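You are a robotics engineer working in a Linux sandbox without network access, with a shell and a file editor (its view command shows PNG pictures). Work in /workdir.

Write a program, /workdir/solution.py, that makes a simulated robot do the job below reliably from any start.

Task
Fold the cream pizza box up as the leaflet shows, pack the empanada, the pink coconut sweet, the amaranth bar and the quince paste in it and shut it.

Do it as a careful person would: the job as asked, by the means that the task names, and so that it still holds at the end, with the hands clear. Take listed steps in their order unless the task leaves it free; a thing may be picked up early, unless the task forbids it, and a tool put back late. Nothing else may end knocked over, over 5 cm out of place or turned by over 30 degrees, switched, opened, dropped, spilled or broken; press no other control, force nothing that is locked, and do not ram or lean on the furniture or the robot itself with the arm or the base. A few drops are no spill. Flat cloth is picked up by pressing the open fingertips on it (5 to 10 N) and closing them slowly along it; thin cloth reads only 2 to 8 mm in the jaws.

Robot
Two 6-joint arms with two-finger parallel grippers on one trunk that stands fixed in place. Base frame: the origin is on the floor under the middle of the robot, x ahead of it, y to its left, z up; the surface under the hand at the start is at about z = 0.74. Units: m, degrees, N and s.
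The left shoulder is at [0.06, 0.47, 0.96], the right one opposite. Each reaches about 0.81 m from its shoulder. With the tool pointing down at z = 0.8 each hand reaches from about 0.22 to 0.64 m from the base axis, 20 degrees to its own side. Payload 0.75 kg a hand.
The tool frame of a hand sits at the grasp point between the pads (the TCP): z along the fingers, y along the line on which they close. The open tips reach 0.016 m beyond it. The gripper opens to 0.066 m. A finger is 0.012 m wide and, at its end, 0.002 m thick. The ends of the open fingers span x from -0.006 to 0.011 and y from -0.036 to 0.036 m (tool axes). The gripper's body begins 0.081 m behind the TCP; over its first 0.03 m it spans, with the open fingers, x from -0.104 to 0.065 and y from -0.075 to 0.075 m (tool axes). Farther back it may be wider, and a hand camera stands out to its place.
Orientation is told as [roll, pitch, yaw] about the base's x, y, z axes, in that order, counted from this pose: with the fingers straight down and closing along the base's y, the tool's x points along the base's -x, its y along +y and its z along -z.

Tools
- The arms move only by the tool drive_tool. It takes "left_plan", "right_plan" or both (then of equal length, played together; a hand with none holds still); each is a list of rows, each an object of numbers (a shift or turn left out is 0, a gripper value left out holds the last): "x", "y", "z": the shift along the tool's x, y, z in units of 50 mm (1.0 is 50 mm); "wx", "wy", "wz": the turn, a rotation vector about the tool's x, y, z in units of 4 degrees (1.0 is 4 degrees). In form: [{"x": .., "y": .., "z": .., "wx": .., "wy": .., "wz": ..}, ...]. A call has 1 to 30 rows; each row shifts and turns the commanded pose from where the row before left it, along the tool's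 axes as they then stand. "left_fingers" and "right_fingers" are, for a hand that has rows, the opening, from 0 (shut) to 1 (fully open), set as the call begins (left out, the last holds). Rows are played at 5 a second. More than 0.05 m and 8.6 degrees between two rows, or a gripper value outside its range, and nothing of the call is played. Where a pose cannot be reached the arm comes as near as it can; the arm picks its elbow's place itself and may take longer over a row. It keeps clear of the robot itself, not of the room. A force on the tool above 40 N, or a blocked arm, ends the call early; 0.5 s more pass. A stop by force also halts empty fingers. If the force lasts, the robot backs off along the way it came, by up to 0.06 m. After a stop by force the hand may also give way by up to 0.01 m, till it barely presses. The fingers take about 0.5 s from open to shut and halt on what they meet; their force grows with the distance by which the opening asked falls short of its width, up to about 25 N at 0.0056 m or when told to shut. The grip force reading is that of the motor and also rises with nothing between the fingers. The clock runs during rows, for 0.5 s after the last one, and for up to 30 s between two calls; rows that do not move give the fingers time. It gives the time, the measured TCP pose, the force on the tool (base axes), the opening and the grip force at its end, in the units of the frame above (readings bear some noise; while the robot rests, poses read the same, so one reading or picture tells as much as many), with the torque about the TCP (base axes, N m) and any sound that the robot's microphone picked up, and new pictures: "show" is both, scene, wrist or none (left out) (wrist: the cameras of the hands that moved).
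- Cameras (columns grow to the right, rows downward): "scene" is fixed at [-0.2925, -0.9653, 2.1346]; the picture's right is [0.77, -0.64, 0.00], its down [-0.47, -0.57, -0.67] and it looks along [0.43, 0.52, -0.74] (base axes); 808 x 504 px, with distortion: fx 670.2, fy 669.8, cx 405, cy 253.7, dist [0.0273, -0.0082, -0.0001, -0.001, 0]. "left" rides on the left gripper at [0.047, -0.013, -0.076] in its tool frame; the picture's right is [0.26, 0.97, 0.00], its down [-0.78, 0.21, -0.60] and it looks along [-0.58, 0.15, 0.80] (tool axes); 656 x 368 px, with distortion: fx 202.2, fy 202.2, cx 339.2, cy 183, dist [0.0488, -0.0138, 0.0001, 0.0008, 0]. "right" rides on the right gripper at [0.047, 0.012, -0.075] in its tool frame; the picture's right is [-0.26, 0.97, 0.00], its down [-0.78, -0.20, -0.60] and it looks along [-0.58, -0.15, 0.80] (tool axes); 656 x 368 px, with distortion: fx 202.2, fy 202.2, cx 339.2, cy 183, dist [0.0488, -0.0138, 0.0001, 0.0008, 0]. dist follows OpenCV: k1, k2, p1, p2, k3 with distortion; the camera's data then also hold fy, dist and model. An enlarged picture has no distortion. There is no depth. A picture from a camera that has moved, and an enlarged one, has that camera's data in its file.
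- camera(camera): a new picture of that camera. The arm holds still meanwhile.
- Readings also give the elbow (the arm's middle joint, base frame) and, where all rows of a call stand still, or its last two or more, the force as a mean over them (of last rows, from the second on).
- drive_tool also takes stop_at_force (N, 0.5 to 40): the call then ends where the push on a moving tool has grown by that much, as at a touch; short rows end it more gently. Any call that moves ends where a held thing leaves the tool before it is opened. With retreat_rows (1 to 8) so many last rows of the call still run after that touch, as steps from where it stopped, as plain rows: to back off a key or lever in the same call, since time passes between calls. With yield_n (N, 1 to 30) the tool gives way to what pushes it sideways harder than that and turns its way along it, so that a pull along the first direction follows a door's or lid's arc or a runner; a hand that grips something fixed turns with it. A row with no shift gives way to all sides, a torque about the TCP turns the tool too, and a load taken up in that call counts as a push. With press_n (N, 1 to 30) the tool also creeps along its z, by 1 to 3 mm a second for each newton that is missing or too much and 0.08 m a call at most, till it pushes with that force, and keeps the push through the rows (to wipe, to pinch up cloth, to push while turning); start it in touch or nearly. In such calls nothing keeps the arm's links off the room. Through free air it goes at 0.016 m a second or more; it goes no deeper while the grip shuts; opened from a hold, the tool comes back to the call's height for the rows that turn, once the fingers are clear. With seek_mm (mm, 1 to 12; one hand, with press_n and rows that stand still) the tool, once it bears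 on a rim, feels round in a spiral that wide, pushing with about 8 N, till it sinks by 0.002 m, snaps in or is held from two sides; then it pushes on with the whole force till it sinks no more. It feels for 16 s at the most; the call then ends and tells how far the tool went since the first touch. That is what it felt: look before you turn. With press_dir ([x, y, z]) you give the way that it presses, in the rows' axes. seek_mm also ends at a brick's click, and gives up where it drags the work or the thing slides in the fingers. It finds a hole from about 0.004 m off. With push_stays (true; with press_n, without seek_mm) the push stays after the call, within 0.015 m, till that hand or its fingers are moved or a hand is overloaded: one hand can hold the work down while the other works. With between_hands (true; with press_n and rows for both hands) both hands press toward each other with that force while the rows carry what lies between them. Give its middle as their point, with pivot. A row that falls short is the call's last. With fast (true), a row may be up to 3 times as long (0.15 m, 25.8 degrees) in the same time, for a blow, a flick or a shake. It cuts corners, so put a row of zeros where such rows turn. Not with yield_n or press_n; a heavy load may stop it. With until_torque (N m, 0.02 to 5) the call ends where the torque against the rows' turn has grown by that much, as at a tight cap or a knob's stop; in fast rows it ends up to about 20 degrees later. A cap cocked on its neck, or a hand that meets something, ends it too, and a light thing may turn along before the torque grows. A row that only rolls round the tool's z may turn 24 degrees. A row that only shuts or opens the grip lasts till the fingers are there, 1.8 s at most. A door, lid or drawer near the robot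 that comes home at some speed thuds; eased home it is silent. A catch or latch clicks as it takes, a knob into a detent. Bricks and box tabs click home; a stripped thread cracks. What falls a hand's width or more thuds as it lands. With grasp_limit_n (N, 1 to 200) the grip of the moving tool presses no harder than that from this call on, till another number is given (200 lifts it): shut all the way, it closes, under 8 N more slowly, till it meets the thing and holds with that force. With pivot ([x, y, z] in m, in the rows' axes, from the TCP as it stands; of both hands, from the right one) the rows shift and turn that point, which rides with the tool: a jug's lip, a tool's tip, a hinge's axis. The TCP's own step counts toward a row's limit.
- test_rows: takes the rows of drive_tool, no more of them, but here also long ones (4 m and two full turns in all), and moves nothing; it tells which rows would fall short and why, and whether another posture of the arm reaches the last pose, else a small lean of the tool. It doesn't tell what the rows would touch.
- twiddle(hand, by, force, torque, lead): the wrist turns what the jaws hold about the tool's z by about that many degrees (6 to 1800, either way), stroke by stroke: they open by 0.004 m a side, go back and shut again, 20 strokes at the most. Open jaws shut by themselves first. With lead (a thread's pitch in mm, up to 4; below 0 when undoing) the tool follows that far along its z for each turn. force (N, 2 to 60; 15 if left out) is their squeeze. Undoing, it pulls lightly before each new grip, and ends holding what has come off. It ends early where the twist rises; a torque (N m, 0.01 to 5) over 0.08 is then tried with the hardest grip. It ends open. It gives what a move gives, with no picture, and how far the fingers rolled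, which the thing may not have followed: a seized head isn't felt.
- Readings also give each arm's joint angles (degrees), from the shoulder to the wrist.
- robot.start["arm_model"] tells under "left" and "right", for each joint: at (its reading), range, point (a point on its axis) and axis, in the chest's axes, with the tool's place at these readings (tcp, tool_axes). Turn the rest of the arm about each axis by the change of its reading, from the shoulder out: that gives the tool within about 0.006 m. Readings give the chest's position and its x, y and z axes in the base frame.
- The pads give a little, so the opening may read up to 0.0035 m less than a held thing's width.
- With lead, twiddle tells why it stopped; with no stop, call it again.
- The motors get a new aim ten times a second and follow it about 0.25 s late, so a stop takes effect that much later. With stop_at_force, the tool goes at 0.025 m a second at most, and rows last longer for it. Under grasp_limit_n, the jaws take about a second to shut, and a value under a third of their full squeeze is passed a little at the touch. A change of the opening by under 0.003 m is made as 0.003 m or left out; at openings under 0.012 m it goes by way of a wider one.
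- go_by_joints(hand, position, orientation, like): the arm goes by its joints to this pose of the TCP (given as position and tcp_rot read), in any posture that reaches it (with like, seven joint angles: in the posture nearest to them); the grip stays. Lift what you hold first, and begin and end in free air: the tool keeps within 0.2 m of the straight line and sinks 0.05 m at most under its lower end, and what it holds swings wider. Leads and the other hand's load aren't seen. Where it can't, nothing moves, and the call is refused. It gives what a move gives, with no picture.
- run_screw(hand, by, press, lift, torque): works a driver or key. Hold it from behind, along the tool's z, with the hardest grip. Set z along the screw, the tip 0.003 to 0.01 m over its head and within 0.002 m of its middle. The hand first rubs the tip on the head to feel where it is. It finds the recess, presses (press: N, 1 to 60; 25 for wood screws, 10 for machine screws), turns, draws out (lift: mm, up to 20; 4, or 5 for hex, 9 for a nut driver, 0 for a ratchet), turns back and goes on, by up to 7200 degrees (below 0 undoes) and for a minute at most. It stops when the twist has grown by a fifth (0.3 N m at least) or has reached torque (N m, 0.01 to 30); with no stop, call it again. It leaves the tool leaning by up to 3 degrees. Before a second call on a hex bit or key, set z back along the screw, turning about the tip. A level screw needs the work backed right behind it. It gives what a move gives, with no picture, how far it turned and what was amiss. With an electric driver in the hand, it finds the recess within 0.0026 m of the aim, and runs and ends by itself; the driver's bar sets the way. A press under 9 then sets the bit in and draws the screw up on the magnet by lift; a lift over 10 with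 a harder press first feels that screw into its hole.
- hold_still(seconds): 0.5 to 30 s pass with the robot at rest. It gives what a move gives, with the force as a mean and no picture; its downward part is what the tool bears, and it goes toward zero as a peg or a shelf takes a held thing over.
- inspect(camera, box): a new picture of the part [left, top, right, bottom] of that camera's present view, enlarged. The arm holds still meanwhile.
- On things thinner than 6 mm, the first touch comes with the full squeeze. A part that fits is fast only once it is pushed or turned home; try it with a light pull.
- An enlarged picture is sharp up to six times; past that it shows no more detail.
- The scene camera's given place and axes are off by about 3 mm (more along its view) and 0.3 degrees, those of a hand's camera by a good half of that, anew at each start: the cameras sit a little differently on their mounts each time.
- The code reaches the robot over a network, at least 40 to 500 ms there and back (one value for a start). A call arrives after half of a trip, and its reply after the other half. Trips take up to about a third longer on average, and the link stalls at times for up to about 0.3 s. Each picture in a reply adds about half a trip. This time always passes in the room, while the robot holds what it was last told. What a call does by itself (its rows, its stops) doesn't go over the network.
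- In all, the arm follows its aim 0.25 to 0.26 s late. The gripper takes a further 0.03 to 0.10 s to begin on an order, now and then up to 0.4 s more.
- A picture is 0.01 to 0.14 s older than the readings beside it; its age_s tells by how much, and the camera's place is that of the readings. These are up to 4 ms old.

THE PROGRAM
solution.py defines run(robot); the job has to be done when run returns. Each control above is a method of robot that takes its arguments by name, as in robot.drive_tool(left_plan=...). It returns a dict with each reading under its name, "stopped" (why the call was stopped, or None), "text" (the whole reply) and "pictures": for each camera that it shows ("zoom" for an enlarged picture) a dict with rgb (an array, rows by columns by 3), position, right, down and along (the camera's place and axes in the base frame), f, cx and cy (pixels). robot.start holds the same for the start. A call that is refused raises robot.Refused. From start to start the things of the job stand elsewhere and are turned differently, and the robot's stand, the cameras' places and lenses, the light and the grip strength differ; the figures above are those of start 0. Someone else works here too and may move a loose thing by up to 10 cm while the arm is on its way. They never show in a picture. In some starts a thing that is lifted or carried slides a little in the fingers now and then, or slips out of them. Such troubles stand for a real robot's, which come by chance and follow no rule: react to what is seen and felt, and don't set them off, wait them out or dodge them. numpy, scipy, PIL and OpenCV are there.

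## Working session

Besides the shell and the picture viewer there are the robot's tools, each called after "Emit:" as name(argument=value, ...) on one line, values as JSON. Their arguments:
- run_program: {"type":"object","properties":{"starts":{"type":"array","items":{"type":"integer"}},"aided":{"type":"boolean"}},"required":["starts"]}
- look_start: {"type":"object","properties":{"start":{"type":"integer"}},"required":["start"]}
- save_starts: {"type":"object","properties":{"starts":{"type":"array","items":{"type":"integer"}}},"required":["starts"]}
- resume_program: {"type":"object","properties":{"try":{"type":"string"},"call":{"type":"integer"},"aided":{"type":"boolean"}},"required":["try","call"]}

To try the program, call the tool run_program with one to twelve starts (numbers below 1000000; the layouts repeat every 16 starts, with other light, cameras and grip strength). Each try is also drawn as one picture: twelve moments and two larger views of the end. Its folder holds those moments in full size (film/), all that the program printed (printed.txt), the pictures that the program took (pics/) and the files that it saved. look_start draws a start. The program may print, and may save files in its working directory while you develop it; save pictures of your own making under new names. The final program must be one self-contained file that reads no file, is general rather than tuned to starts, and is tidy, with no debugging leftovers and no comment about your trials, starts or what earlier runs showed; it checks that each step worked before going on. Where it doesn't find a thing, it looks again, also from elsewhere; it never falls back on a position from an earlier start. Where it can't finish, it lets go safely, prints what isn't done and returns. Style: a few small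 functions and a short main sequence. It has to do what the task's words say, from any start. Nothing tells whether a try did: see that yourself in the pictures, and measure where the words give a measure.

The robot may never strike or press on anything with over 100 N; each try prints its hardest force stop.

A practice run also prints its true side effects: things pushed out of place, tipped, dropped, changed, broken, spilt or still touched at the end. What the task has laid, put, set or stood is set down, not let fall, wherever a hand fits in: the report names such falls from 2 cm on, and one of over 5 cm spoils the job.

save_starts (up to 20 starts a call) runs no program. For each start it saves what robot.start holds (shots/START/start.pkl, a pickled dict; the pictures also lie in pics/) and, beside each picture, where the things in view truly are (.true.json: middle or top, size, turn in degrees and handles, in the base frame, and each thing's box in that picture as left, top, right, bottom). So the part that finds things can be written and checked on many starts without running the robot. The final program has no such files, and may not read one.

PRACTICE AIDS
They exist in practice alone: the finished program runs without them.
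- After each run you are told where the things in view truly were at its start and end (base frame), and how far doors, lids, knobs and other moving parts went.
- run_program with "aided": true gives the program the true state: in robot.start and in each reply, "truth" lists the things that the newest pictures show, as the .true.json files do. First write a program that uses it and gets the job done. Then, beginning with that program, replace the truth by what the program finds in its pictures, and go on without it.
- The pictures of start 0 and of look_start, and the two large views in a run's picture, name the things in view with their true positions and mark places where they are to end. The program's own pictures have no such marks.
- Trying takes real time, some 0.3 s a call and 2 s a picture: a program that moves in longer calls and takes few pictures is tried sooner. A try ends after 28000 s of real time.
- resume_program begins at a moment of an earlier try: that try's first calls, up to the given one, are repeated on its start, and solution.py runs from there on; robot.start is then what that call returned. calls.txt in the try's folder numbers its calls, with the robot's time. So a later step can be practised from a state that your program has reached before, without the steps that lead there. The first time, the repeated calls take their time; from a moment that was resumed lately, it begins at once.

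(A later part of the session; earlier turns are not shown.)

```bash
cd /workdir && cat dev/fold.py
```

```text
def hinge(B,u,v,out):
    """Frame on a crease: x outward over the flat flap, z up, origin on the table."""
    return B@pose([u*MM,v*MM,0],turn(Z,out))
def finger(H,x,z,lean,side,half,pitch=0,y=0):
    """Tool pose with the tip of one finger at (x,y,z) mm of H; half>0 outer finger, <0 inner; side=+1: tool y outward."""
    Rm=turn(Y,lean)@turn(X,pitch)@turn(Z,-90*side)@DOWN
    return H@pose(np.array([x,y,z])*MM-Rm@(TIP+[0,side*half*MM,0]),Rm)
def post(B,u,v,z,toward,lean,spin=0):
    """Tool pose with the middle between the tips at (u,v,z) mm of B, the wrist leaning to the bearing 'toward'."""
    Rm=turn(Z,toward+180)@turn(Y,-lean)@DOWN@turn(Z,spin)
    return B@pose(np.array([u,v,z+6*np.sin(np.radians(lean))])*MM-Rm@TIP,Rm)
def up(T,d): return pose(np.array([0,0,d*MM]))@T
def cs(a): return np.array([np.cos(np.radians(a)),np.sin(np.radians(a))])
def face(r,angle):
    """Point (x,z) on the outer face of a flap."""
    return r*cs(angle)+1.5*cs(angle-90)+[0,1.5]
PAD=4.7; VERB=False
def travel(rig,arm,T,height=0.86,**kw):
    """Rise, cross over and come down to T."""
    A=arm.true(arm.aim)
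    path=[up(A,max(height-A[2,3],0)/MM),up(T,max(height-T[2,3],0)/MM)]
    rig.move({arm:path[0]})
    if arm.lost: rig.jump(arm,up(path[0],10))
    qa,qb=arm.aim,arm.joints(path[1],arm.home(path[1]))
    n=int(np.ceil(max(np.degrees(np.abs(qb-qa)).max()/10,1)))
    rig.move({arm:[arm.true(qa+(qb-qa)*(i+1)/n) for i in range(n)]+[T]},step=0.03,rate=7,**kw)
def hold(rig,arm,B,u,v,force=15,w=60,lean=25,z=3):
    T=post(B,u,v,z,90 if arm is rig.L else -90,lean,180)
    travel(rig,arm,up(T,10),grip={arm:w*MM})
    rig.move({arm:[up(T,4),T]},step=0.003)
    rig.move({arm:T},push={arm:-Z*force})
def crimp(rig,arm,H,side,length,start,goal,wait,reach=61,most=44,N=22,S=10,pitch=0):
    """One hand folds a flap: the inner finger holds the card down, the outer one brings the flap over."""
    edge=face(length,start)
    roll0=np.interp(start,[0,6,35,55,80],[-2.4,-2,0,17,30])
    while True:
        anchor=min((reach-(edge[1]-3)*np.sin(np.radians(roll0)))/np.cos(np.radians(roll0))-edge[0],45)
        A=np.array([-anchor,3.0])
        h=max((edge-A)@cs(roll0+90),0)
        if start<55 or h>15: break
        roll0-=0.5
    def jaw(angle):
        d=face(length,angle)-A
        roll=np.degrees(np.arctan2(d[1],d[0])-np.arcsin(min(h/np.linalg.norm(d),1)))
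        if angle>90+roll-PAD:
            d=face(length-h,angle)-A; roll=np.degrees(np.arctan2(d[1],d[0]))
        P=np.array([face(r,angle)-A for r in np.linspace(5,length,80)]); t=P@cs(roll+90)
        return roll,(P@cs(roll)-t*np.tan(np.radians(PAD)))[t>=min(-0.01,t.max())].max()
    end=start
    while end<min(goal,36 if start<4 else 110 if h>length-23 else 180) and jaw(end+2)[0]<most: end+=2
    log(' crimp from %d to %d anchor %d h %d'%(start,end,anchor,h))
    at=lambda roll,w,z=0: finger(H,-anchor,3+z+2*np.sin(np.radians(max(roll,0)))+6*abs(np.sin(np.radians(pitch))),-roll,side,-w/2,pitch)
    press={arm:-Z*(N if start<15 else 19)}
    travel(rig,arm,at(roll0,66,edge[1]+10),height=0.83,grip={arm:0.066},grasp_limit_n=S)
    rig.move({arm:[at(roll0,66,10),at(roll0,66,4),at(roll0,66)]},step=0.006)
    rig.move({arm:at(roll0,66)},push=press)
    roll,w=roll0,jaw(start)[1]
    rig.move({arm:at(roll,w-2)},push=press,grip={arm:(w-np.interp(h,[4,15],[14,6]))*MM},rest=5)
    for angle in np.linspace(start,end,int(np.ceil((end-start)/18))+1)[1:]:
        roll,w=jaw(angle)
        r=rig.move({arm:at(roll,w-2)},push=press,rate=4,grip={arm:(w-np.interp(h,[4,15],[14,6]))*MM})
        if VERB or angle==end: show(rig,'  to %d roll %d w %.1f'%(angle,roll,w),arm,H)
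    if wait and end>40: rig.take(rig.robot.hold_still(seconds=wait if end>=goal else 2))
    rest=max(0.6*(end-11),start)
    for angle in np.linspace(end,rest+6,int(np.ceil((end-rest)/26))+1)[1:] if end else []:
        roll,w=jaw(angle); w=min(w,66)
        rig.move({arm:at(roll,w-1)},push={arm:-Z*8},rate=4,grip={arm:(w-1)*MM})
    if not end: w=arm.width/MM
    rig.move({arm:at(roll,w,4)},grip={arm:(w+3)*MM},rest=1)
    w=min(w+10,66)
    T=at(roll,w,5)@pose([0,0,-(h+12)*MM])
    rig.move({arm:[at(roll,w,5),T,up(T,30)]},step=0.012,grip={arm:w*MM}); show(rig,'  off')
    return 0.6*(end-11)
def sweep(rig,arm,look,side,length,start,end,wait,lean=15,pitch=20,w=45):
    """Bring a raised flap over with the pad of the outer finger, while the other hand holds the box."""
    def tip(angle):
        return face(length,angle)-np.interp(angle,[12,25,50],[9,12,8])*cs(max(angle,90-lean-PAD))
    H=look()
    at=lambda p: finger(H,*p,lean,side,w/2,pitch)
    first=tip(start); first[1]=max(first[1],2.5)
    travel(rig,arm,at(first+[9,25]),grip={arm:w*MM})
    rig.move({arm:[at(first+[8,1]),at(first)]},step=0.006); show(rig,' touch',arm,H)
    for part in np.array_split(np.arange(start+5,end-14,5),2):
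        rig.move({arm:[at(tip(a)) for a in part]},step=0.01); show(rig,' swept %d'%part[-1],arm,H)
    aim=part[-1]
    for _ in range(7):
        H=look()
        x,_,z=apply(inv(H)@arm.T,TIP+[0,side*arm.width/2,0])/MM
        short=end-np.degrees(np.arctan2(z-1.5,x)+1.5/np.hypot(x,z-1.5))
        if short<2: break
        aim=min(aim+0.6*short,end+25); rig.move({arm:at(tip(aim))},step=0.003); show(rig,' more %d short %d'%(aim,short),arm,H)
    rig.take(rig.robot.hold_still(seconds=wait)); show(rig,' held',arm,H)
    back=0.55*end-5
    rig.move({arm:[at(tip(a)) for a in np.linspace(aim,back,8)[1:]]+[at(tip(back)+[6,25])]},step=0.01); show(rig,' off',arm,H)
def turn_ear(rig,arm,B,su,sv,wall,ear,end,r=38,w=40,wait=4):
    """Sweep an ear inward with the tip of the outer finger, low down so that the side wall stays upright."""
    def at(angle,out=0,z=7):
        c,s=cs(angle)
        return post(B,su*(82.5-r*s+2*c+out-w/2),sv*(83.2+r*c+2*s+6),z,sv*90,20,180)
    splay=(r+12)*np.sin(np.radians(max(-ear,0))); out=47*np.cos(np.radians(wall))+splay+9
    travel(rig,arm,at(0,out,60),grip={arm:w*MM})
    rig.move({arm:[at(0,out,25),at(0,8+splay)]},step=0.012)
    for part in np.array_split(np.arange(0,end+1,7.5),4):
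        rig.move({arm:[at(a) for a in part]},step=0.01)
    rig.take(rig.robot.hold_still(seconds=wait)); show(rig,' held',arm,B)
    rig.move({arm:[at(a) for a in np.linspace(end,60,6)[1:]]+[at(55,0,65)]},step=0.012); show(rig,' off',arm,B)
def chain(wall,top,inner,length=48.4):
    return np.array([0,1.5])+49.1*cs(wall)+6.8*cs(wall+top)+length*cs(wall+top+inner)+1.5*cs(wall+top+inner-90)
def nudge(rig,arm,B,su,w=40):
    """Push a side wall in until its ears stand on the floor of the box."""
    at=lambda out,z: post(B,su*(83+out-w/2),-52,z,-90,20,180)
    travel(rig,arm,at(22,65),height=0.82,grip={arm:w*MM})
    rig.move({arm:[at(22,38),at(-7,38)]},step=0.008,rest=2); show(rig,' nudged',arm,B)
    rig.move({arm:[at(16,38),at(16,70)]},step=0.012); show(rig,' off')
def curl_front(rig,B,side,start,end=150,lean=12,w=40):
    """Give the front wall a first bend, then curl the inner wall back over it."""
    R=rig.R; H=hinge(B,0,-86.5,-90)
    at=lambda p,lean=lean: finger(H,*p,lean,side,w/2)
    travel(rig,R,at((114,30),33),grip={R:w*MM})
    rig.move({R:[at((110,2.5),33),at((66,2.5),33)]},step=0.008); show(rig,' under',R,H)
    rig.move({R:[at(face(66,a),33) for a in range(8,41,8)]},step=0.008,rest=5); show(rig,' bent',R,H)
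    def tip(a):
        wall,top=np.interp(a,[30,70,105,130],[16,26,26,14]),np.interp(a,[25,60],[2,11])
        return chain(wall,top,a)-15*cs(max(wall+top+a,90-lean-PAD))
    rig.move({R:[at(face(68,14),33),at(tip(start)+[4,-3])]},step=0.008); show(rig,' touch',R,H)
    for part in np.array_split(np.arange(start+5,end+1,5),6):
        rig.move({R:[at(tip(a)) for a in part]},step=0.008); show(rig,' curl %d %s'%(part[-1],tip(part[-1])),R,H)
    rig.take(rig.robot.hold_still(seconds=15)); show(rig,' held',R,H)
    rig.move({R:[at(tip(a)) for a in np.linspace(end,90,6)[1:]]+[at((75,55)),at((85,75))]},step=0.01); show(rig,' off',R,H)
def lock_front(rig,B,side,start,r0=31):
    R=rig.R; H=hinge(B,0,-86.5,-90)
    y=0; outer=lambda p,lean,w=66: finger(H,*p,lean,side,w/2,0,y)
    tip=lambda a: face(56,a)-np.interp(a,[12,25,50,80],[7,12,12,13])*cs(max(a,55))
    first=tip(start[0]); first[1]=max(first[1],2)
    travel(rig,R,outer(first+[36,40],30),grip={R:0.066},grasp_limit_n=12)
    rig.move({R:[outer(first+[16,0],30),outer(first,30)]},step=0.006); show(rig,' under',R,H)
    rig.move({R:[outer(tip(a),30) for a in np.linspace(start[0],84,18)[1:]]},step=0.008,push={R:-0.7*H[:3,0]}); show(rig,' raise',R,H)
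    rig.take(rig.robot.hold_still(seconds=10)); show(rig,' held',R,H)
    rig.move({R:[outer(tip(65),30),outer(face(44,42),38)]},step=0.008); y=52
    rig.move({R:[outer(face(44,42),38),outer(face(r0,42),40)]},step=0.008); show(rig,' lower',R,H)
    rig.move({R:[outer(face(r0,a),40) for a in (55,68,80)]},step=0.006,push={R:-1*H[:3,0]}); show(rig,' raise',R,H)
    off=np.zeros(2); O=face(r0,83)
    for lean,S in ((38,6),(32,7),(26,7),(20,8),(14,9),(8,10),(3,12),(-2,12)):
        off=np.clip(off+0.5*(O-apply(inv(H)@R.T,TIP+[0,side*R.width/2,0])[::2]/MM),-6,6)
        w=min(R.width/MM-4,42)
        r=rig.move({R:outer(O+off,lean,w)},step=0.004,rate=2,grip={R:0},grasp_limit_n=S,push={R:-Z*3},rest=2); show(rig,' pinch %d %s'%(lean,off),R,H)
        if r['stopped']: return
    for lean,z,S in ((0,24,12),(0,18,12),(0,16,200),(-4,14,200)):
        O=np.array([1.5+off[0]/2,z])
        rig.move({R:outer(O,lean,R.width/MM)},grip={R:0},rest=3,push={R:-Z*12},grasp_limit_n=S); show(rig,' shut',R,H)
def press_front(rig,B):
    L,R=rig.arms; H=hinge(B,0,-86.5,-90)
    at=lambda z: post(B,-66,-82,z-2,*PRESS)
    rig.move({L:up(L.true(L.aim),70)})
    travel(rig,L,post(B,-70,20,75,*PRESS),height=0.83,grip={L:0})
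    rig.move({L:at(64)},step=0.015)
    rig.move({L:at(55)},step=0.004); show(rig,' top',L,H)
    for F in (12,22,28,33,37,41,45):
        r=rig.move({L:at(52)},push={L:-Z*F},rest=2); show(rig,' press %d'%F,L,H)
        if r['stopped'] or 'click' in r['text']: break
        if F in(12,33): r=rig.move({R:R.true(R.aim)},grip={R:0},grasp_limit_n=10 if F<30 else 16,push={R:-Z*(14 if F<30 else 24)},rest=2); show(rig,' ease',R,H)
        if r['stopped'] or 'click' in r['text']: break
    assert DRY or 'click' in r['text']
    rig.move({L:[at(60),post(B,-70,-40,64,*PRESS),post(B,-70,20,80,*PRESS)]},step=0.012); show(rig,' up',L,H)
    rig.move({R:R.true(R.aim)},grip={R:0},grasp_limit_n=200,push={R:-Z*8})
PRESS=(155,34,-80)
def pinch_ear(rig,B,su,ear,end=150,r=36,wait=4):
    """Straddle a side wall and squeeze its back ear against it."""
    L=rig.L
    def at(angle,w,back=0,z=8):
        c,s=cs(angle)
        return post(B,su*(81.5-r*s+1.5*c+w/2),83.2+r*c+1.5*s+6+back,z,90,20,180)
    travel(rig,L,at(ear,46,22,62),height=0.83,grip={L:0.046},grasp_limit_n=8)
    rig.move({L:[at(ear,46,14,30),at(ear,46,9)]},step=0.012)
    rig.move({L:[at(a,46) for a in np.linspace(ear,115,7)]},step=0.01); show(rig,' pushed',L,B)
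    for a in (128,142,end):
        c,s=cs(a); w=1.5+r*s-1.5*c
        rig.move({L:at(a,w)},step=0.004,grip={L:(w-2)*MM},rest=1); show(rig,' pinch %d'%a,L,B)
    rig.take(rig.robot.hold_still(seconds=wait))
    rig.move({L:[at(a,46) for a in np.linspace(end-15,75,6)]+[at(75,46,10,65)]},step=0.012,grip={L:0.046}); show(rig,' off',L,B)
def let_go(rig,arm,w=40):
    T=arm.T
    rig.move({arm:T},grip={arm:w*MM},rest=2); rig.move({arm:up(T,80)})
def grab_side(rig,B,v=-40):
    R=rig.R; at=lambda z: post(B,-81.5,v-(z-30)*0.8,z,-90,42,180)
    travel(rig,R,at(75),grip={R:0.036},grasp_limit_n=200)
    rig.move({R:at(28)},step=0.012)
    rig.move({R:at(28)},grip={R:0},rest=3); rig.move({R:at(28)},push={R:-Z*12}); show(rig,' grabbed',R,B)
def lid_point(wall,lid,r,out=1.5):
    return np.array([86.7,1.5])+48.9*cs(wall)+r*cs(wall+lid)+out*cs(wall+lid-90)
def lift_lid(rig,B,flap,end=62,u=0):
    """Pinch the lid flap and lift until the back wall keeps a bend."""
    L=rig.L; H=hinge(B,u,0,90)
    def at(wall,r=15,out=0):
        a=wall+flap+np.interp(wall,[0,end],[2,-4])
        return finger(H,*(lid_point(wall,0,163.4+out,0)+r*cs(a)),90-a,1,0)
    travel(rig,L,at(0,55),grip={L:0.036},grasp_limit_n=200)
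    rig.move({L:at(0)},step=0.012)
    rig.move({L:at(0)},grip={L:0},rest=3); show(rig,' pinched',L,B)
    for part in np.array_split(np.arange(2,end+1,2),2):
        rig.move({L:[at(a,15,1) for a in part]},step=0.015); show(rig,' wall %d'%part[-1],L,B)
    rig.take(rig.robot.hold_still(seconds=5))
    rig.move({L:[at(a,15,1) for a in np.linspace(end,26,8)[1:]]},step=0.015)
    rig.move({L:at(26)},grip={L:0.04},rest=1); rig.move({L:at(26,65)}); show(rig,' off',L,B)
def on_lid(B,u,p,lean): return post(B,u,p[0]+6*np.cos(np.radians(lean)),p[1]-12*np.sin(np.radians(lean)),90,lean,180)
def swing_back(rig,B,wall0,u=0):
    L,R=rig.arms
    first=under_lid(B,u,wall0-3); out=lambda v,z: B@pose([0,v*MM,z*MM])@inv(B)
    travel(rig,L,out(60,20)@first,height=0.95,grip={L:0})
    rig.move({L:[out(40,0)@first,first]},step=0.012); show(rig,' under',L,B)
    for part in np.array_split(np.arange(wall0,91,2),2):
        rig.move({L:[under_lid(B,u,a) for a in part]},step=0.015); show(rig,' wall %d'%part[-1],L,B)
def under_lid(B,u,a):
    lean=np.interp(a,[50,90],[43,35]); r=np.interp(a,[60,90],[141,110])
    return on_lid(B,u,lid_point(a,0,r,1.5+(163.4-r)*np.tan(np.radians(max(104-lean-a,0)))),lean)
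def raise_back(rig,B,wall0):
    L=rig.L; swing_back(rig,B,wall0)
    rig.move({L:[on_lid(B,0,lid_point(90,a,110),35) for a in range(3,22,3)]},step=0.015); show(rig,' over',L,B)
    rig.take(rig.robot.hold_still(seconds=15))
    T=under_lid(B,0,48)
    rig.move({L:[under_lid(B,0,a) for a in range(90,47,-6)]+[B@pose([0,0.04,0])@inv(B)@T]},step=0.015); show(rig,' off',L,B)
def swing_lid(rig,B,wall0,u=20):
    L,R=rig.arms
    hold(rig,R,B,0,-82,15,lean=38,z=50); show(rig,' holder',R,B)
    swing_back(rig,B,wall0,u)
    for part in np.array_split(np.arange(3,64,3),3):
        rig.move({L:[on_lid(B,u,lid_point(90,a,np.interp(a,[0,30],[110,80])),35) for a in part]},step=0.015); show(rig,' lid %d'%part[-1],L,B)
    T=R.T; rig.move({R:[T@pose([0,0,-0.02]),B@pose([0,-0.06,0])@inv(B)@T@pose([0,0,-0.03])]}); show(rig,' free')
    rig.move({L:[on_lid(B,u,lid_point(90,a,80),35) for a in range(66,70,3)]},step=0.015); show(rig,' lid',L,B)
def shut_lid(rig,B,flap,u=0,a=35,r=27):
    L,R=rig.arms; H=hinge(B,u,0,-90)
    def corner(lid,fold,lift=0,w=None,shift=0):
        """Pose and opening with one tip on the lid and the other on the face of the flap."""
        A=lid_point(90,lid,163.4-a,1.5+lift); C=lid_point(90,lid,163.4,0)+r*cs(90+lid+fold)+1.5*cs(lid+fold)
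        d=A-C; w=w or np.linalg.norm(d)
        return finger(H,-A[0]-shift,A[1]+1,np.degrees(np.arctan2(d[1],d[0])),-1,-w/2),w
    T,_=corner(68,flap+28,14,66)
    travel(rig,R,T,height=0.92,grip={R:0.066},grasp_limit_n=200)
    rig.move({R:corner(72,flap+20,0,66)[0]},step=0.005); show(rig,' on lid',R,B)
    back=lambda v,z: post(B,u,v+6*np.cos(np.radians(25)),z,90,25,180)
    rig.move({L:[up(L.true(L.aim),20),back(110,75),back(102,22)]},grip={L:0.06})
    rig.move({L:back(87.5,22)},step=0.004); show(rig,' behind',L,B)
    rig.move({R:corner(72,flap-12,0,66)[0]},step=0.005)
    shift=0
    for fold in list(np.linspace(flap,108,6))+[108,108]:
        T,w=corner(72,fold,0,None,shift)
        rig.move({R:T},step=0.004,grip={R:w*MM},rest=1); show(rig,' fold %d shift %.1f'%(fold,shift),R,B); show(rig,'     ',L,B)
        if DRY: continue
        moved=max(apply(inv(B)@L.T,TIP+[0.006,0,0])[1]/MM-88.2,0)
        lag=apply(inv(B)@corner(72,fold)[0],TIP)[1]/MM+moved-apply(inv(B)@R.T,TIP)[1]/MM
        shift+=0.7*lag
    zoom_at(rig,apply(B,[0,0,0.03]),0.11)
    rig.move({R:corner(80,103,0,None,shift)[0]},step=0.004,rest=1); show(rig,' in',R,B)
    rig.move({R:corner(80,72,0,52,shift/2)[0]},grip={R:0.052},step=0.004); rig.move({R:corner(81,72,0,66)[0]},grip={R:0.066},step=0.004); show(rig,' open',R,B)
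    rig.move({R:corner(92,62,0,66)[0]},step=0.004,push={R:-Z*8},rest=2); show(rig,' down',R,B)
    rig.move({L:[back(105,22),back(120,120)]}); show(rig,' left off')
    rig.move({R:up(R.T,120)},step=0.012); show(rig,' off',R,B)
    rig.take(rig.robot.hold_still(seconds=20)); show(rig,' later')
```

```bash
cd /workdir && cat dev/e4.py dev/flatfit.py tmp/cal.py
```

```text
def stage(n): log('==',n)
DONE=[0]; STOP='shut'; WING=155; FLAP=104; LIDPOS=pose([0.40,-0.045,0.74]); FSIDE=1; PITCH=12
def run(robot):
    rig,at,more=resumed(robot) if not DRY else (Rig(robot),None,{}); L,R=rig.arms
    if at is None:
        for a in rig.arms: a.offsets,a.base=map(np.array,CAL[1,a.hand])
    def box(): return (LIDPOS if DONE[0]>9 else FRONT if DONE[0]>3 else HOME) if DRY else true_box(rig.reply)
    HOME=pose([0.40,0.125,0.74]); FRONT=pose([0.385,0.045,0.74])
    def s_place():
        B=box()
        rig.jump(R,pose([0.3,-0.3,0.95],DOWN)); rig.jump(L,post(B,0,40,120,90,25,180))
        if not DRY: robot.camera(camera='scene')
        hold(rig,L,B,0,40,8)
        rig.move({L:post(HOME,0,40,3,90,25,180)},push={L:-Z*8},step=0.01,rate=2)
        rig.move({L:post(HOME,0,40,40,90,25,180)}); show(rig,'placed')
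    def angle(*names): return sum(truth(rig.reply).get('cream pizza box '+n,{'now':SEEN.get(SHORT[n],0)})['now'] for n in names)
    def raise_flap(arm,names,u,v,out,side,length,rest,goal,wait=10,a=0,**k):
        for _ in range(7):
            a2=crimp(rig,arm,hinge(box(),u,v,out),side,length,a,goal,wait,**k)
            a=a2 if DRY else angle(*names)
            if a>=rest: break
    def s_lift():
        raise_flap(L,['right side'],81.5,55,0,1,49.2,11,60,most=40)
        raise_flap(L,['left side'],-81.5,30,180,-1,49.2,11,60,most=40)
    def s_pre(): raise_flap(R,['wall top','inner wall'],0,-142.4,-90,-1,48.4,22,80,wait=0,most=38,pitch=PITCH)
    def s_sides():
        travel(rig,L,post(box(),-20,130,90,90,10)); hold(rig,R,box(),0,-65,22)
        sweep(rig,L,lambda: hinge(box(),-81.5,58,180),-1,49.2,20 if DRY else angle('left side'),139,25,lean=8,pitch=8)
        sweep(rig,L,lambda: hinge(box(),81.5,58,0),1,49.2,20 if DRY else angle('right side'),139,25,pitch=-10)
    def ear(su,n):
        lr='left' if su<0 else 'right'
        return (78,-10) if DRY else (angle(lr+' side'),angle(lr+' '+n+' ear'))
    def s_back():
        for su in (-1,1): turn_ear(rig,L,box(),su,1,*ear(su,'back'),135)
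        hold(rig,L,box(),0,42)
        travel(rig,R,post(FRONT,0,-170,100,-90,0,-90))
        rig.move({L:post(FRONT,0,42,3,90,25,180)},push={L:-Z*15},step=0.01,rate=2)
    def s_ears():
        for su in (-1,1): turn_ear(rig,R,box(),su,-1,*ear(su,'front'),135,42); nudge(rig,R,box(),su)
    def s_curl():
        hold(rig,L,box(),0,42,24,24); curl_front(rig,box(),-1,25 if DRY else angle('inner wall'))
        assert DRY or angle('inner wall')>66 and angle('front wall')>5
    def s_roll(): lock_front(rig,box(),-1,(12,75) if DRY else (angle('front wall'),angle('wall top','inner wall')))
    def s_press(): press_front(rig,box())
    def s_tuck():
        for su in (-1,1): pinch_ear(rig,box(),su,64 if DRY else ear(su,'back')[1])
        travel(rig,L,post(box(),0,220,100,90,10,180))
        rig.move({R:LIDPOS@inv(box())@R.T},step=0.01,rate=2,push={R:-Z*3})
        let_go(rig,R); travel(rig,R,pose([0.33,-0.25,0.9],DOWN))
    def s_wings():
        raise_flap(L,['right lid wing'],77.3,240,0,1,40.7,10,60,most=40)
        raise_flap(L,['lid flap'],0,299,90,FSIDE,40.2,10,60,most=40)
        raise_flap(L,['left lid wing'],-77.3,240,180,-1,40.7,10,60,most=40)
        travel(rig,L,post(box(),0,300,100,90,10,180))
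        hold(rig,R,box(),0,146,22,lean=33)
    def s_flap():
        sweep(rig,L,lambda: hinge(box(),-77.3,258,180),1,40.7,13 if DRY else angle('left lid wing'),WING,5,lean=8,pitch=4)
        sweep(rig,L,lambda: hinge(box(),77.3,258,0),-1,40.7,13 if DRY else angle('right lid wing'),WING,5,pitch=-15)
        sweep(rig,L,lambda: hinge(box(),0,299,90),1,40.2,13 if DRY else angle('lid flap'),FLAP,10,pitch=0)
        travel(rig,L,post(box(),0,300,100,90,10,180))
    def s_lid():
        hold(rig,R,box(),0,10,15,lean=28); lift_lid(rig,box(),58 if DRY else angle('lid flap'))
        if not DRY: robot.camera(camera='scene'); rig.take(robot.hold_still(seconds=0.5))
        raise_back(rig,box(),26 if DRY else angle('back wall'))
    def s_swing(): swing_lid(rig,box(),52 if DRY else angle('back wall')+0.7*angle('lid'))
    def s_shut(): shut_lid(rig,box(),58 if DRY else angle('lid flap'))
    stages=[s_place,s_lift,s_sides,s_back,s_pre,s_ears,s_curl,s_roll,s_press,s_tuck,s_wings,s_flap,s_lid,s_swing,s_shut]
    names=[s.__name__[2:] for s in stages]
    for s,n in list(zip(stages,names))[names.index(at)+1 if at else 0:]:
        DONE[0]=names.index(n); stage(n); s()
        if not DRY: zoom_at(rig,apply(box(),[0,0,0.02]),0.13)
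        if not DRY: robot.camera(camera='scene')
        mark(rig,n)
        if n==STOP and not DRY: break
exec(open('/workdir/dev/lib0.py').read()); exec(open('/workdir/dev/kin.py').read())
from scipy.ndimage import map_coordinates, gaussian_filter
HALF=[(0,-190.8),(28,-190.8),(28,-193.8),(61,-193.8),(61,-190.8),(75.5,-190.8),(78.7,-142.4),(78.7,-137.5),(82.6,-137.5),(82.6,-86.5),(84.5,-83.2),(84.5,-144.2),(118.6,-144.2),(128.7,-123.5),(128.7,-83.2),(130.7,-83.2),(130.7,83.2),(128.7,83.2),(128.7,119),(118.6,138.6),(84.5,138.6),(84.5,83.2),(81.5,86.5),(81.5,135.6),(77.3,135.6),(77.3,140.2),(88,143.8),(98,152.2),(109,168),(118,186),(118,275),(77.3,291.5),(77.3,299),(72.3,299),(60.9,339.2),(0,339.2)]
OUT=np.array(HALF+[(-u,v) for u,v in HALF[::-1][1:-1]])/1000
def campose(c):
    return pose(c['position'],Rot.from_matrix(np.array([c['right'],c['down'],c['along']]).T).as_matrix())
def project(c,T,P):
    d=(P-T[:3,3])@T[:3,:3]; z=np.maximum(d[...,2],1e-3); x=d[...,0]/z;y=d[...,1]/z
    if 'dist' in c:
        k1,k2,p1,p2,k3=c['dist']; r=np.minimum(x*x+y*y,4.5); g=1+k1*r+k2*r*r
        x,y=x*g+2*p1*x*y+p2*(r+2*x*x), y*g+p1*(r+2*y*y)+2*p2*x*y
    return np.stack([c['f']*x+c['cx'],c.get('fy',c['f'])*y+c['cy']],-1)
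def samples():
    P=[];N=[]
    for a,b in zip(OUT,np.roll(OUT,-1,0)):
        L=np.linalg.norm(b-a)
        if L<0.009: continue
        m=(a+b)/2
        if 0.08<abs(m[0])<0.086 : continue
        n=int(L/0.003); t=(b-a)/L
        for s in np.linspace(0.002,L-0.002,n): P.append(a+t*s);N.append([t[1],-t[0]])
    return np.c_[P,np.full(len(P),0.0015)],np.c_[N,np.zeros(len(N))]
SP,SN=samples()
def twist(x): return pose(x[:3],rotvec(x[3:]))
def fit(c,T,B,ranges=(25,15,10,6,4,3,3,2)):
    im=c['rgb'].astype(np.float32); blue=gaussian_filter(im[...,2],0.6); red=im[...,0]
    P=SP@B[:3,:3].T+B[:3,3]; N=SN@B[:3,:3].T
    for rg in ranges:
        p=project(c,T,P); t=project(c,T,P+np.cross([0,0,1],N)*0.001)-p; n=np.c_[t[:,1],-t[:,0]]; n/=np.linalg.norm(n,axis=1)[:,None]+1e-9
        n*=np.sign(((project(c,T,P+N*0.001)-p)*n).sum(1))[:,None]
        s=np.arange(-rg-2,rg+2.01,0.5); S=p[:,None]+n[:,None]*s[None,:,None]
        v=map_coordinates(blue,[S[...,1],S[...,0]],order=1,cval=0); vr=map_coordinates(red,[S[...,1],S[...,0]],order=1,cval=0)
        g=v[:,3:-5]-v[:,5:-3]; g=g*(v[:,:-8]>110)*(vr[:,8:]>1.25*v[:,8:])*(vr[:,8:]>60)
        i=g.argmax(1); ar=np.arange(len(i)); i=np.clip(i,1,g.shape[1]-2); a,b,cc=g[ar,i-1],g[ar,i],g[ar,i+1]
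        off=s[4:-4][i]+0.5*np.clip(0.5*(a-cc)/(a-2*b+cc-1e-6),-1,1); ok=(b>12)
        tgt=((p*n).sum(1)+off)[ok]
        if ok.sum()<30: return T,0,9,None
        for it in range(4):
            f=lambda x:(project(c,T@twist(x),P[ok])*n[ok]).sum(1)
            r=tgt-f(np.zeros(6)); J=np.stack([(f(np.eye(6)[k]*1e-5)-f(np.zeros(6)))/1e-5 for k in range(6)],1)
            w=1/(1+(r/max(0.4,rg/6))**2)
            H=J.T@(J*w[:,None]); x=np.linalg.solve(H+np.diag([1e4]*3+[1e3]*3)*(rg>5),J.T@(w*r)); T=T@twist(x)
    return T,int((np.abs(r)<1).sum()),np.sqrt((w*r*r).sum()/w.sum()),H
def rectified(c,T,B,s=3):
    V,U=np.meshgrid(np.arange(-210*s,350*s)/s/1000,np.arange(-140*s,140*s)/s/1000)
    P=np.stack([U,V,np.full_like(U,0.0015)],-1)@B[:3,:3].T+B[:3,3]
    p=project(c,T,P).astype(np.float32)
    return cv2.remap(c['rgb'],p[...,0],p[...,1],cv2.INTER_CUBIC)
import pickle,numpy as np
from scipy.optimize import least_squares
exec(open('dev/core.py').read())
res=pickle.load(open('tmp/fits.pkl','rb')); out={}
for run,s,dB in (('004_start1',1,-0.35),('005_start4',4,0.2)):
  st=pickle.load(open(f'shots/{s}/start.pkl','rb'))
  c=np.array([0.428,0.063,0.74]) if s==1 else np.array([0.463,0.035,0.74])
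  F=pose(c,turn(Z,dB))@pose(-c)
  for h in ('left','right'):
    a=Arm(None,h,st); D=[]
    for hh,T0,T,n,e,H,r,cmd in res[run]:
        a.read(r)
        if hh==h and n>130 and e<0.3: D.append((a.q,T0,F@T,H))
    S=np.array([1e-3,1e-3,1e-3,.01745,.01745,.01745]); sh=pose(a.pts[1])
    def resid(x):
        o=[]
        for q,T0,T,H in D:
            M=sh@twist(x[6:12]*S)@inv(sh)@a.fk(q+np.radians(x[:6]))@inv(a.fk(q))@T0@twist(x[12:]*S); E=inv(T)@M
            o.append(np.linalg.solve(np.linalg.cholesky(np.linalg.inv(H)*4+np.diag([2e-4]*3+[1e-3]*3)**2),np.r_[E[:3,3],logrot(E[:3,:3])]))
        return np.r_[np.concatenate(o),x[:6]/3,x[6:12]/[4,4,4,.3,.3,.3],x[12:]/[1.5,1.5,1.5,.2,.2,.2]]
    r=least_squares(resid,np.zeros(18),loss='soft_l1'); x=r.x; print(s,h,len(D),'%.0f'%r.cost,x.round(2))
    out[s,h]=(np.radians(x[:6]).tolist(),(sh@twist(x[6:12]*S)@inv(sh)).tolist())
open('dev/cal.py','w').write('CAL='+repr(out)+'\n')
```

View /workdir/tmp/m.png

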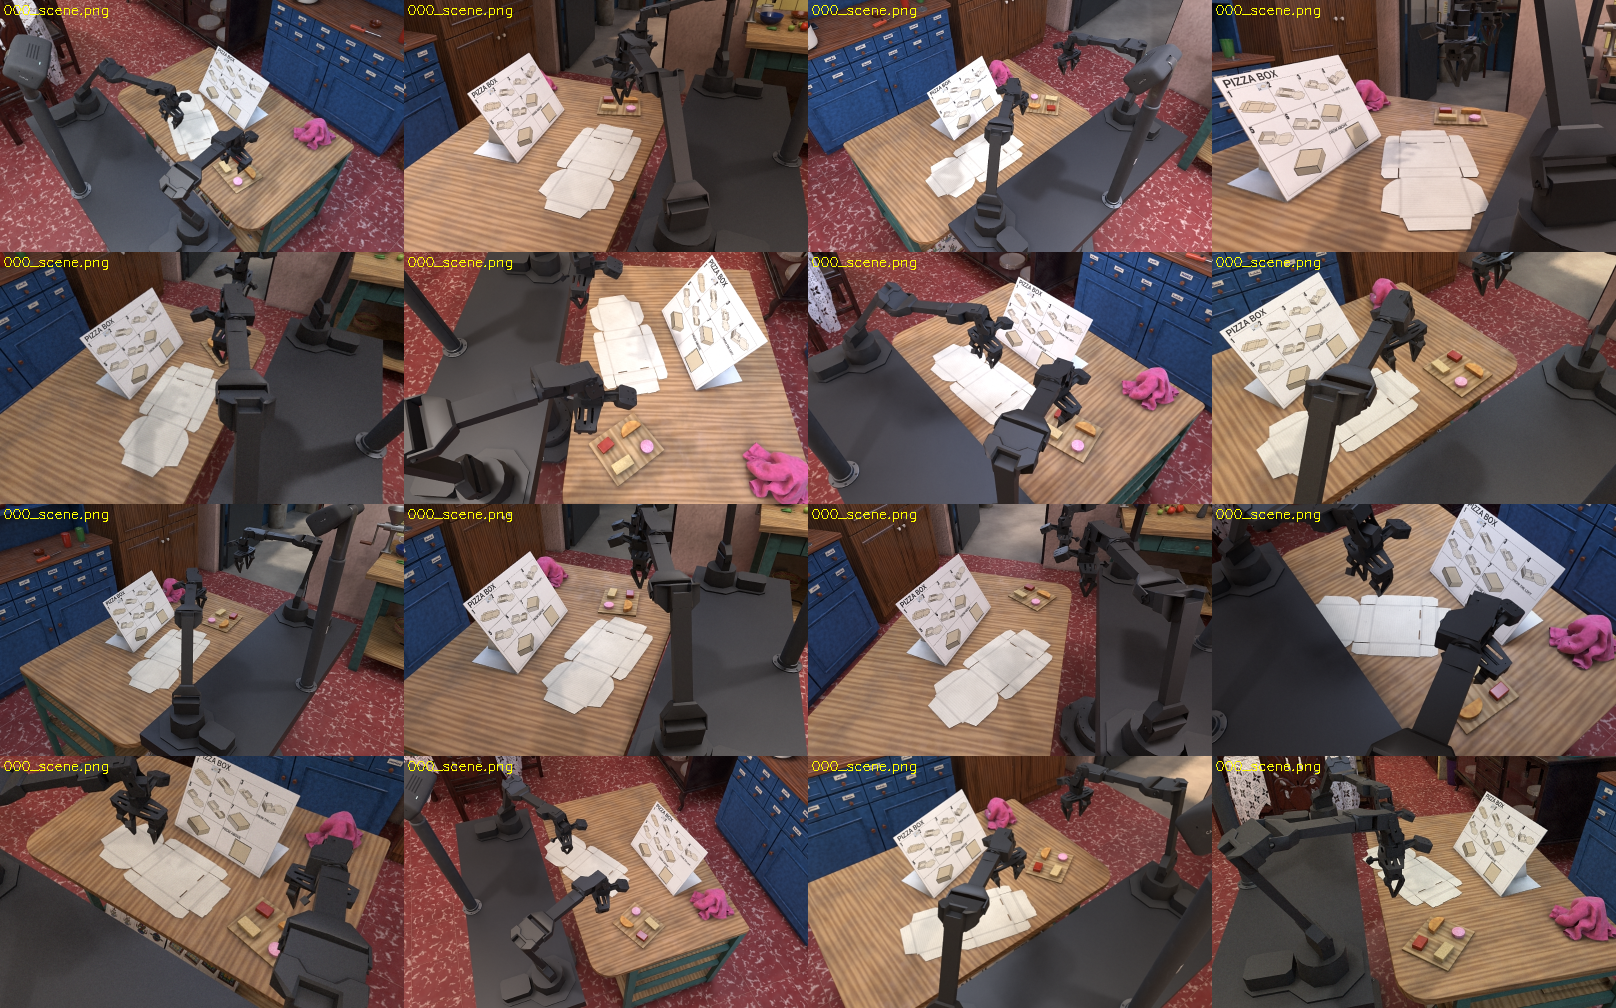

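```bash
cd /workdir && cat dry.py mk.sh at.sh lg.sh mont.py; ls runs/053_start1 runs/053_start1/pics runs/053_start1/film; cat shots/1/pics/*scene*.true.json | head -c 5000
```

```text
"""Offline: run the stages with arms that follow perfectly; report reach and clearances per stage."""
import sys, pickle, numpy as np, os
from scipy.spatial import cKDTree
os.chdir('/workdir/tmp'); G={}; exec(compile(open('/workdir/solution.py').read(),'solution.py','exec'),G)
G['DRY']=True; G['log']=lambda *a: None
apply=G['apply']
def block(x,y,z,s=9):
    g=np.stack(np.meshgrid(*[np.linspace(a,b,max(2,int(abs(b-a)/s)+1)) for a,b in (x,y,z)]),-1).reshape(-1,3); return g
def cloud(w,hand):
    F=[]
    for s in (1,-1):
        for d in np.arange(0,88,6.):
            for x in np.linspace(-3-.37*d,9+.25*d,4):
                for y in (w/2+.08*min(d,60),w/2+min(2+.42*d,26)): F.append([x,s*y,16-d])
    c=-13 if hand=='left' else 12
    Bd=np.vstack([block((-18,18),(-76,76),(-72,-97)),block((-28,28),(-30,30),(-97,-165)),block((25,66),(c-22,c+22),(-72,-112)),block((-105,-68),(-22,22),(-95,-135)),block((-68,-28),(-15,15),(-115,-135))])
    return np.array(F)/1000,Bd/1000
def links(a,q):
    T,p,ax=a.fk(q,True); P=np.vstack([np.linspace(p[2],p[4],25),np.linspace(p[4],apply(T,[0,0,-.15]),5)])
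    return apply(a.base,P)
class Stub:
    def __init__(s,start): s.start=start
    def __getattr__(s,n): return lambda **k: k
LIM={'low':45,'-xmax':-590,'platf':20,'limit':4,'j5':20,'apart':40,'walls':12}
stats={}; cur=['']
def note(k,v,x=''):
    d=stats.setdefault(cur[0],{})
    if v<d.get(k,(9e9,))[0]:
        f=sys._getframe(); st=[]
        while f:
            if f.f_code.co_filename=='solution.py' and f.f_code.co_name not in('move','run','take'): st.append(f'{f.f_code.co_name}:{f.f_lineno}')
            f=f.f_back
        d[k]=(v,'<'.join(st[:2])+x)
def check(rig,qs):
    C=[]
    for a,q in zip(rig.arms,qs):
        T=a.true(q); F,B=cloud(a.width*1000,a.hand); C.append((apply(T,np.vstack([F,B])),links(a,q)))
        Bw=apply(T,B); note(a.hand[0]+' low',(Bw[:,2].min()-.74)*1000); note(a.hand[0]+' -xmax',-(C[-1][0][:,0]-np.maximum(C[-1][0][:,2]-.74,0)*.3).max()*1000)
        note(a.hand[0]+' platf',np.hypot(np.maximum(Bw[:,0]-.185,0),np.maximum(Bw[:,2]-.84,0)).min()*1000)
        m=np.degrees(np.minimum(q-a.lo,a.hi-q)); note(a.hand[0]+' limit',m.min(),' q%s'%np.degrees(q).astype(int)); note(a.hand[0]+' j5',abs(np.degrees(q[4])))
        if 'WALLS' in G and G['WALLS'] is not None: note(a.hand[0]+' walls',cKDTree(G['WALLS']).query(Bw)[0].min()*1000)
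    for n,i,j,m in (('hh',0,0,0),('lh',1,0,.035),('hl',0,1,.035),('ll',1,1,.07)):
        d,k=cKDTree(C[0][i]).query(C[1][j]); b=d.argmin(); note(n+' apart',(d[b]-m)*1000,' L%s R%s'%tuple(np.round(apply(G['inv'](a.true(q)),P)*1000).astype(int) for a,q,P in zip(rig.arms,qs,(C[0][i][k[b]],C[1][j][b]))))
Rig=G['Rig']; Arm=G['Arm']
row0=Arm.row
def row(self,q,push=None):
    self.__dict__.setdefault('todo',[]).append(q); return row0(self,q,push)
Arm.row=row
def take(self,r):
    for a in self.arms:
        if a.hand+'_fingers' in r: a.width=max(r[a.hand+'_fingers']*.066,getattr(a,'floor',0))
    n=max(len(a.__dict__.setdefault('todo',[])) for a in self.arms)
    for i in range(max(n,1)): check(self,[a.todo[min(i,len(a.todo)-1)] if a.todo else a.aim for a in self.arms])
    for a in self.arms: a.todo=[]; a.q=a.aim
    return dict(text='',stopped=None)
Rig.take=take
def stage(name): cur[0]=name
G['stage']=stage
G['DRYBOX']=G['pose']([float(sys.argv[1]),float(sys.argv[2]),.74]) if len(sys.argv)>2 else G['pose']([.40,.07,.74])
try: G['run'](Stub(pickle.load(open('/workdir/shots/1/start.pkl','rb'))))
finally:
    for k,d in stats.items(): print(k.ljust(10),'; '.join(f'{n}={v:.0f} {w}' for n,(v,w) in d.items() if v<LIM[n.split()[-1]]))
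#!/bin/bash
cd /workdir/dev; cat "$@" > ../solution.py; python3 -m py_compile ../solution.py; date +%T
#!/bin/bash
cd /workdir; for D in $(ls -td runs/*/); do t=$(grep "^MARK $1 " $D/log.txt 2>/dev/null | tail -1 | cut -d' ' -f3); if [ -n "$t" ]; then echo $(basename $D) $(awk -v t=$t '$4=="hold_still" && ($2-t)^2<0.02 {print $1}' $D/calls.txt); break; fi; done
#!/bin/bash
cd /workdir; D=$(ls -td runs/*/ | head -1); echo $D; cut -c1-${1:-130} $D/log.txt; grep -A12 Traceback $D/printed.txt | tail -4; ls $D/pics | grep 'zoom.png' | tr '\n' ' '
import sys, cv2, numpy as np
def mont(files, out, cols=2, w=None):
    ims=[cv2.imread(f) for f in files]
    if w is None: w=ims[0].shape[1]
    ims=[cv2.resize(i,(w,int(i.shape[0]*w/i.shape[1])),interpolation=cv2.INTER_AREA if i.shape[1]>w else cv2.INTER_CUBIC) for i in ims]
    h=max(i.shape[0] for i in ims)
    ims=[np.vstack([i,np.zeros((h-i.shape[0],w,3),np.uint8)]) for i in ims]
    for i,f in zip(ims,files): cv2.putText(i,f.split('/')[-1],(3,14),0,0.45,(0,255,255),1)
    while len(ims)%cols: ims.append(np.zeros_like(ims[0]))
    cv2.imwrite(out,np.vstack([np.hstack(ims[r:r+cols]) for r in range(0,len(ims),cols)]))
if __name__=='__main__':
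    mont(sys.argv[4:],sys.argv[1],int(sys.argv[2]),int(sys.argv[3]) or None)
runs/053_start1:
calls.txt
film
film.png
log.txt
pics
printed.txt
solution.py

runs/053_start1/film:
00_585s.png
01_618s.png
02_659s.png
03_668s.png
04_704s.png
05_706s.png
06_746s.png
07_747s.png
08_774s.png
09_831s.png
10_832s.png
11_833s.png

runs/053_start1/pics:
365_zoom.json
365_zoom.png
366_scene.json
366_scene.png
383_scene.json
383_scene.png
394_zoom.json
394_zoom.png
395_scene.json
395_scene.png
411_zoom.json
411_zoom.png
412_scene.json
412_scene.png
428_zoom.json
428_zoom.png
437_zoom.json
437_zoom.png
438_scene.json
438_scene.png
{"time_s": 0.0, "things": [{"name": "cream pizza box", "centre": [0.428, 0.063, 0.741], "size": [0.163, 0.173, 0.003], "yaw": 1.0, "tilt": 0, "foot_top_z": [0.74, 0.743], "box": [337, 271, 448, 340]}, {"name": "empanada", "centre": [0.444, -0.359, 0.759], "size": [0.079, 0.037, 0.02], "yaw": -163.0, "tilt": 0, "foot_top_z": [0.749, 0.769], "box": [437, 193, 468, 206]}, {"name": "cream pizza box inside", "top": [0.428, 0.065, 0.743], "size": [0.136, 0.136], "yaw": 1.0}, {"name": "pink coconut sweet", "centre": [0.413, -0.279, 0.759], "size": [0.046, 0.046, 0.021], "yaw": 107.0, "tilt": 0, "foot_top_z": [0.749, 0.77], "box": [444, 210, 464, 225]}, {"name": "amaranth bar", "centre": [0.512, -0.249, 0.758], "size": [0.07, 0.036, 0.019], "yaw": -167.0, "tilt": 0, "foot_top_z": [0.749, 0.768], "box": [394, 207, 425, 223]}, {"name": "quince paste", "centre": [0.542, -0.328, 0.758], "size": [0.05, 0.036, 0.019], "yaw": -159.0, "tilt": 0, "foot_top_z": [0.749, 0.768], "box": [399, 192, 419, 205]}, {"name": "cream pizza box left side", "centre": [0.322, 0.062, 0.741], "moves": "turns", "axis": [-0.01, 1.0, 0.0], "pivot": [0.346, 0.062, 0.741], "now": 0.0, "shut_open":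 [90.0, 0.0], "box": [420, 288, 471, 345]}, {"name": "sweets board", "centre": [0.478, -0.303, 0.744], "size": [0.17, 0.2, 0.009], "yaw": 107.0, "tilt": 0, "foot_top_z": [0.74, 0.749], "box": [386, 194, 473, 234]}, {"name": "cream pizza box left front ear", "centre": [0.323, -0.05, 0.741], "handles": [[0.333, -0.073, 0.741]], "moves": "turns", "axis": [-1.0, -0.01, 0.0], "pivot": [0.322, -0.021, 0.741], "now": -0.0, "shut_open": [90.0, 0.0], "box": [449, 273, 475, 293]}, {"name": "cream pizza box front wall", "centre": [0.429, -0.048, 0.741], "moves": "turns", "axis": [-1.0, -0.01, 0.0], "pivot": [0.429, -0.023, 0.741], "now": -0.0, "shut_open": [90.0, 0.0], "box": [373, 259, 456, 287]}, {"name": "cream pizza box wall top", "centre": [0.429, -0.076, 0.741], "moves": "turns", "axis": [-1.0, -0.01, 0.0], "pivot": [0.429, -0.072, 0.741], "now": -0.0, "shut_open": [90.0, 0.0], "box": [383, 259, 454, 274]}, {"name": "cream pizza box left back ear", "centre": [0.321, 0.173, 0.741], "handles": [[0.33, 0.194, 0.741]], "moves": "turns", "axis": [1.0, 0.01, 0.0], "pivot": [0.32, 0.145, 0.741], "now": 0.0, "shut_open": [90.0, 0.0], "box": [411, 339, 445, 364]}, {"name": "cream pizza box back wall", "centre": [0.427, 0.175, 0.741], "moves": "turns", "axis": [1.0, 0.01, 0.0], "pivot": [0.427, 0.15, 0.741], "now": -0.0, "shut_open": [90.0, 0.0], "box": [325, 320, 419, 357]}, {"name": "cream pizza box inner wall", "centre": [0.43, -0.103, 0.741], "handles": [[0.43, -0.119, 0.741]], "moves": "turns", "axis": [-1.0, -0.01, 0.0], "pivot": [0.43, -0.079, 0.741], "now": 0.0, "shut_open": [90.0, 0.0], "box": [383, 247, 459, 272]}, {"name": "cream pizza box right side", "centre": [0.534, 0.065, 0.741], "moves": "turns", "axis": [0.01, -1.0, 0.0], "pivot": [0.509, 0.064, 0.741], "now": 0.0, "shut_open":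 [90.0, 0.0], "box": [314, 268, 372, 320]}, {"name": "cream pizza box right front ear", "centre": [0.535, -0.048, 0.741], "handles": [[0.531, -0.071, 0.741]], "moves": "turns", "axis": [-1.0, -0.01, 0.0], "pivot": [0.536, -0.019, 0.741], "now": -0.0, "shut_open": [90.0, 0.0], "box": [351, 255, 381, 272]}]}
```

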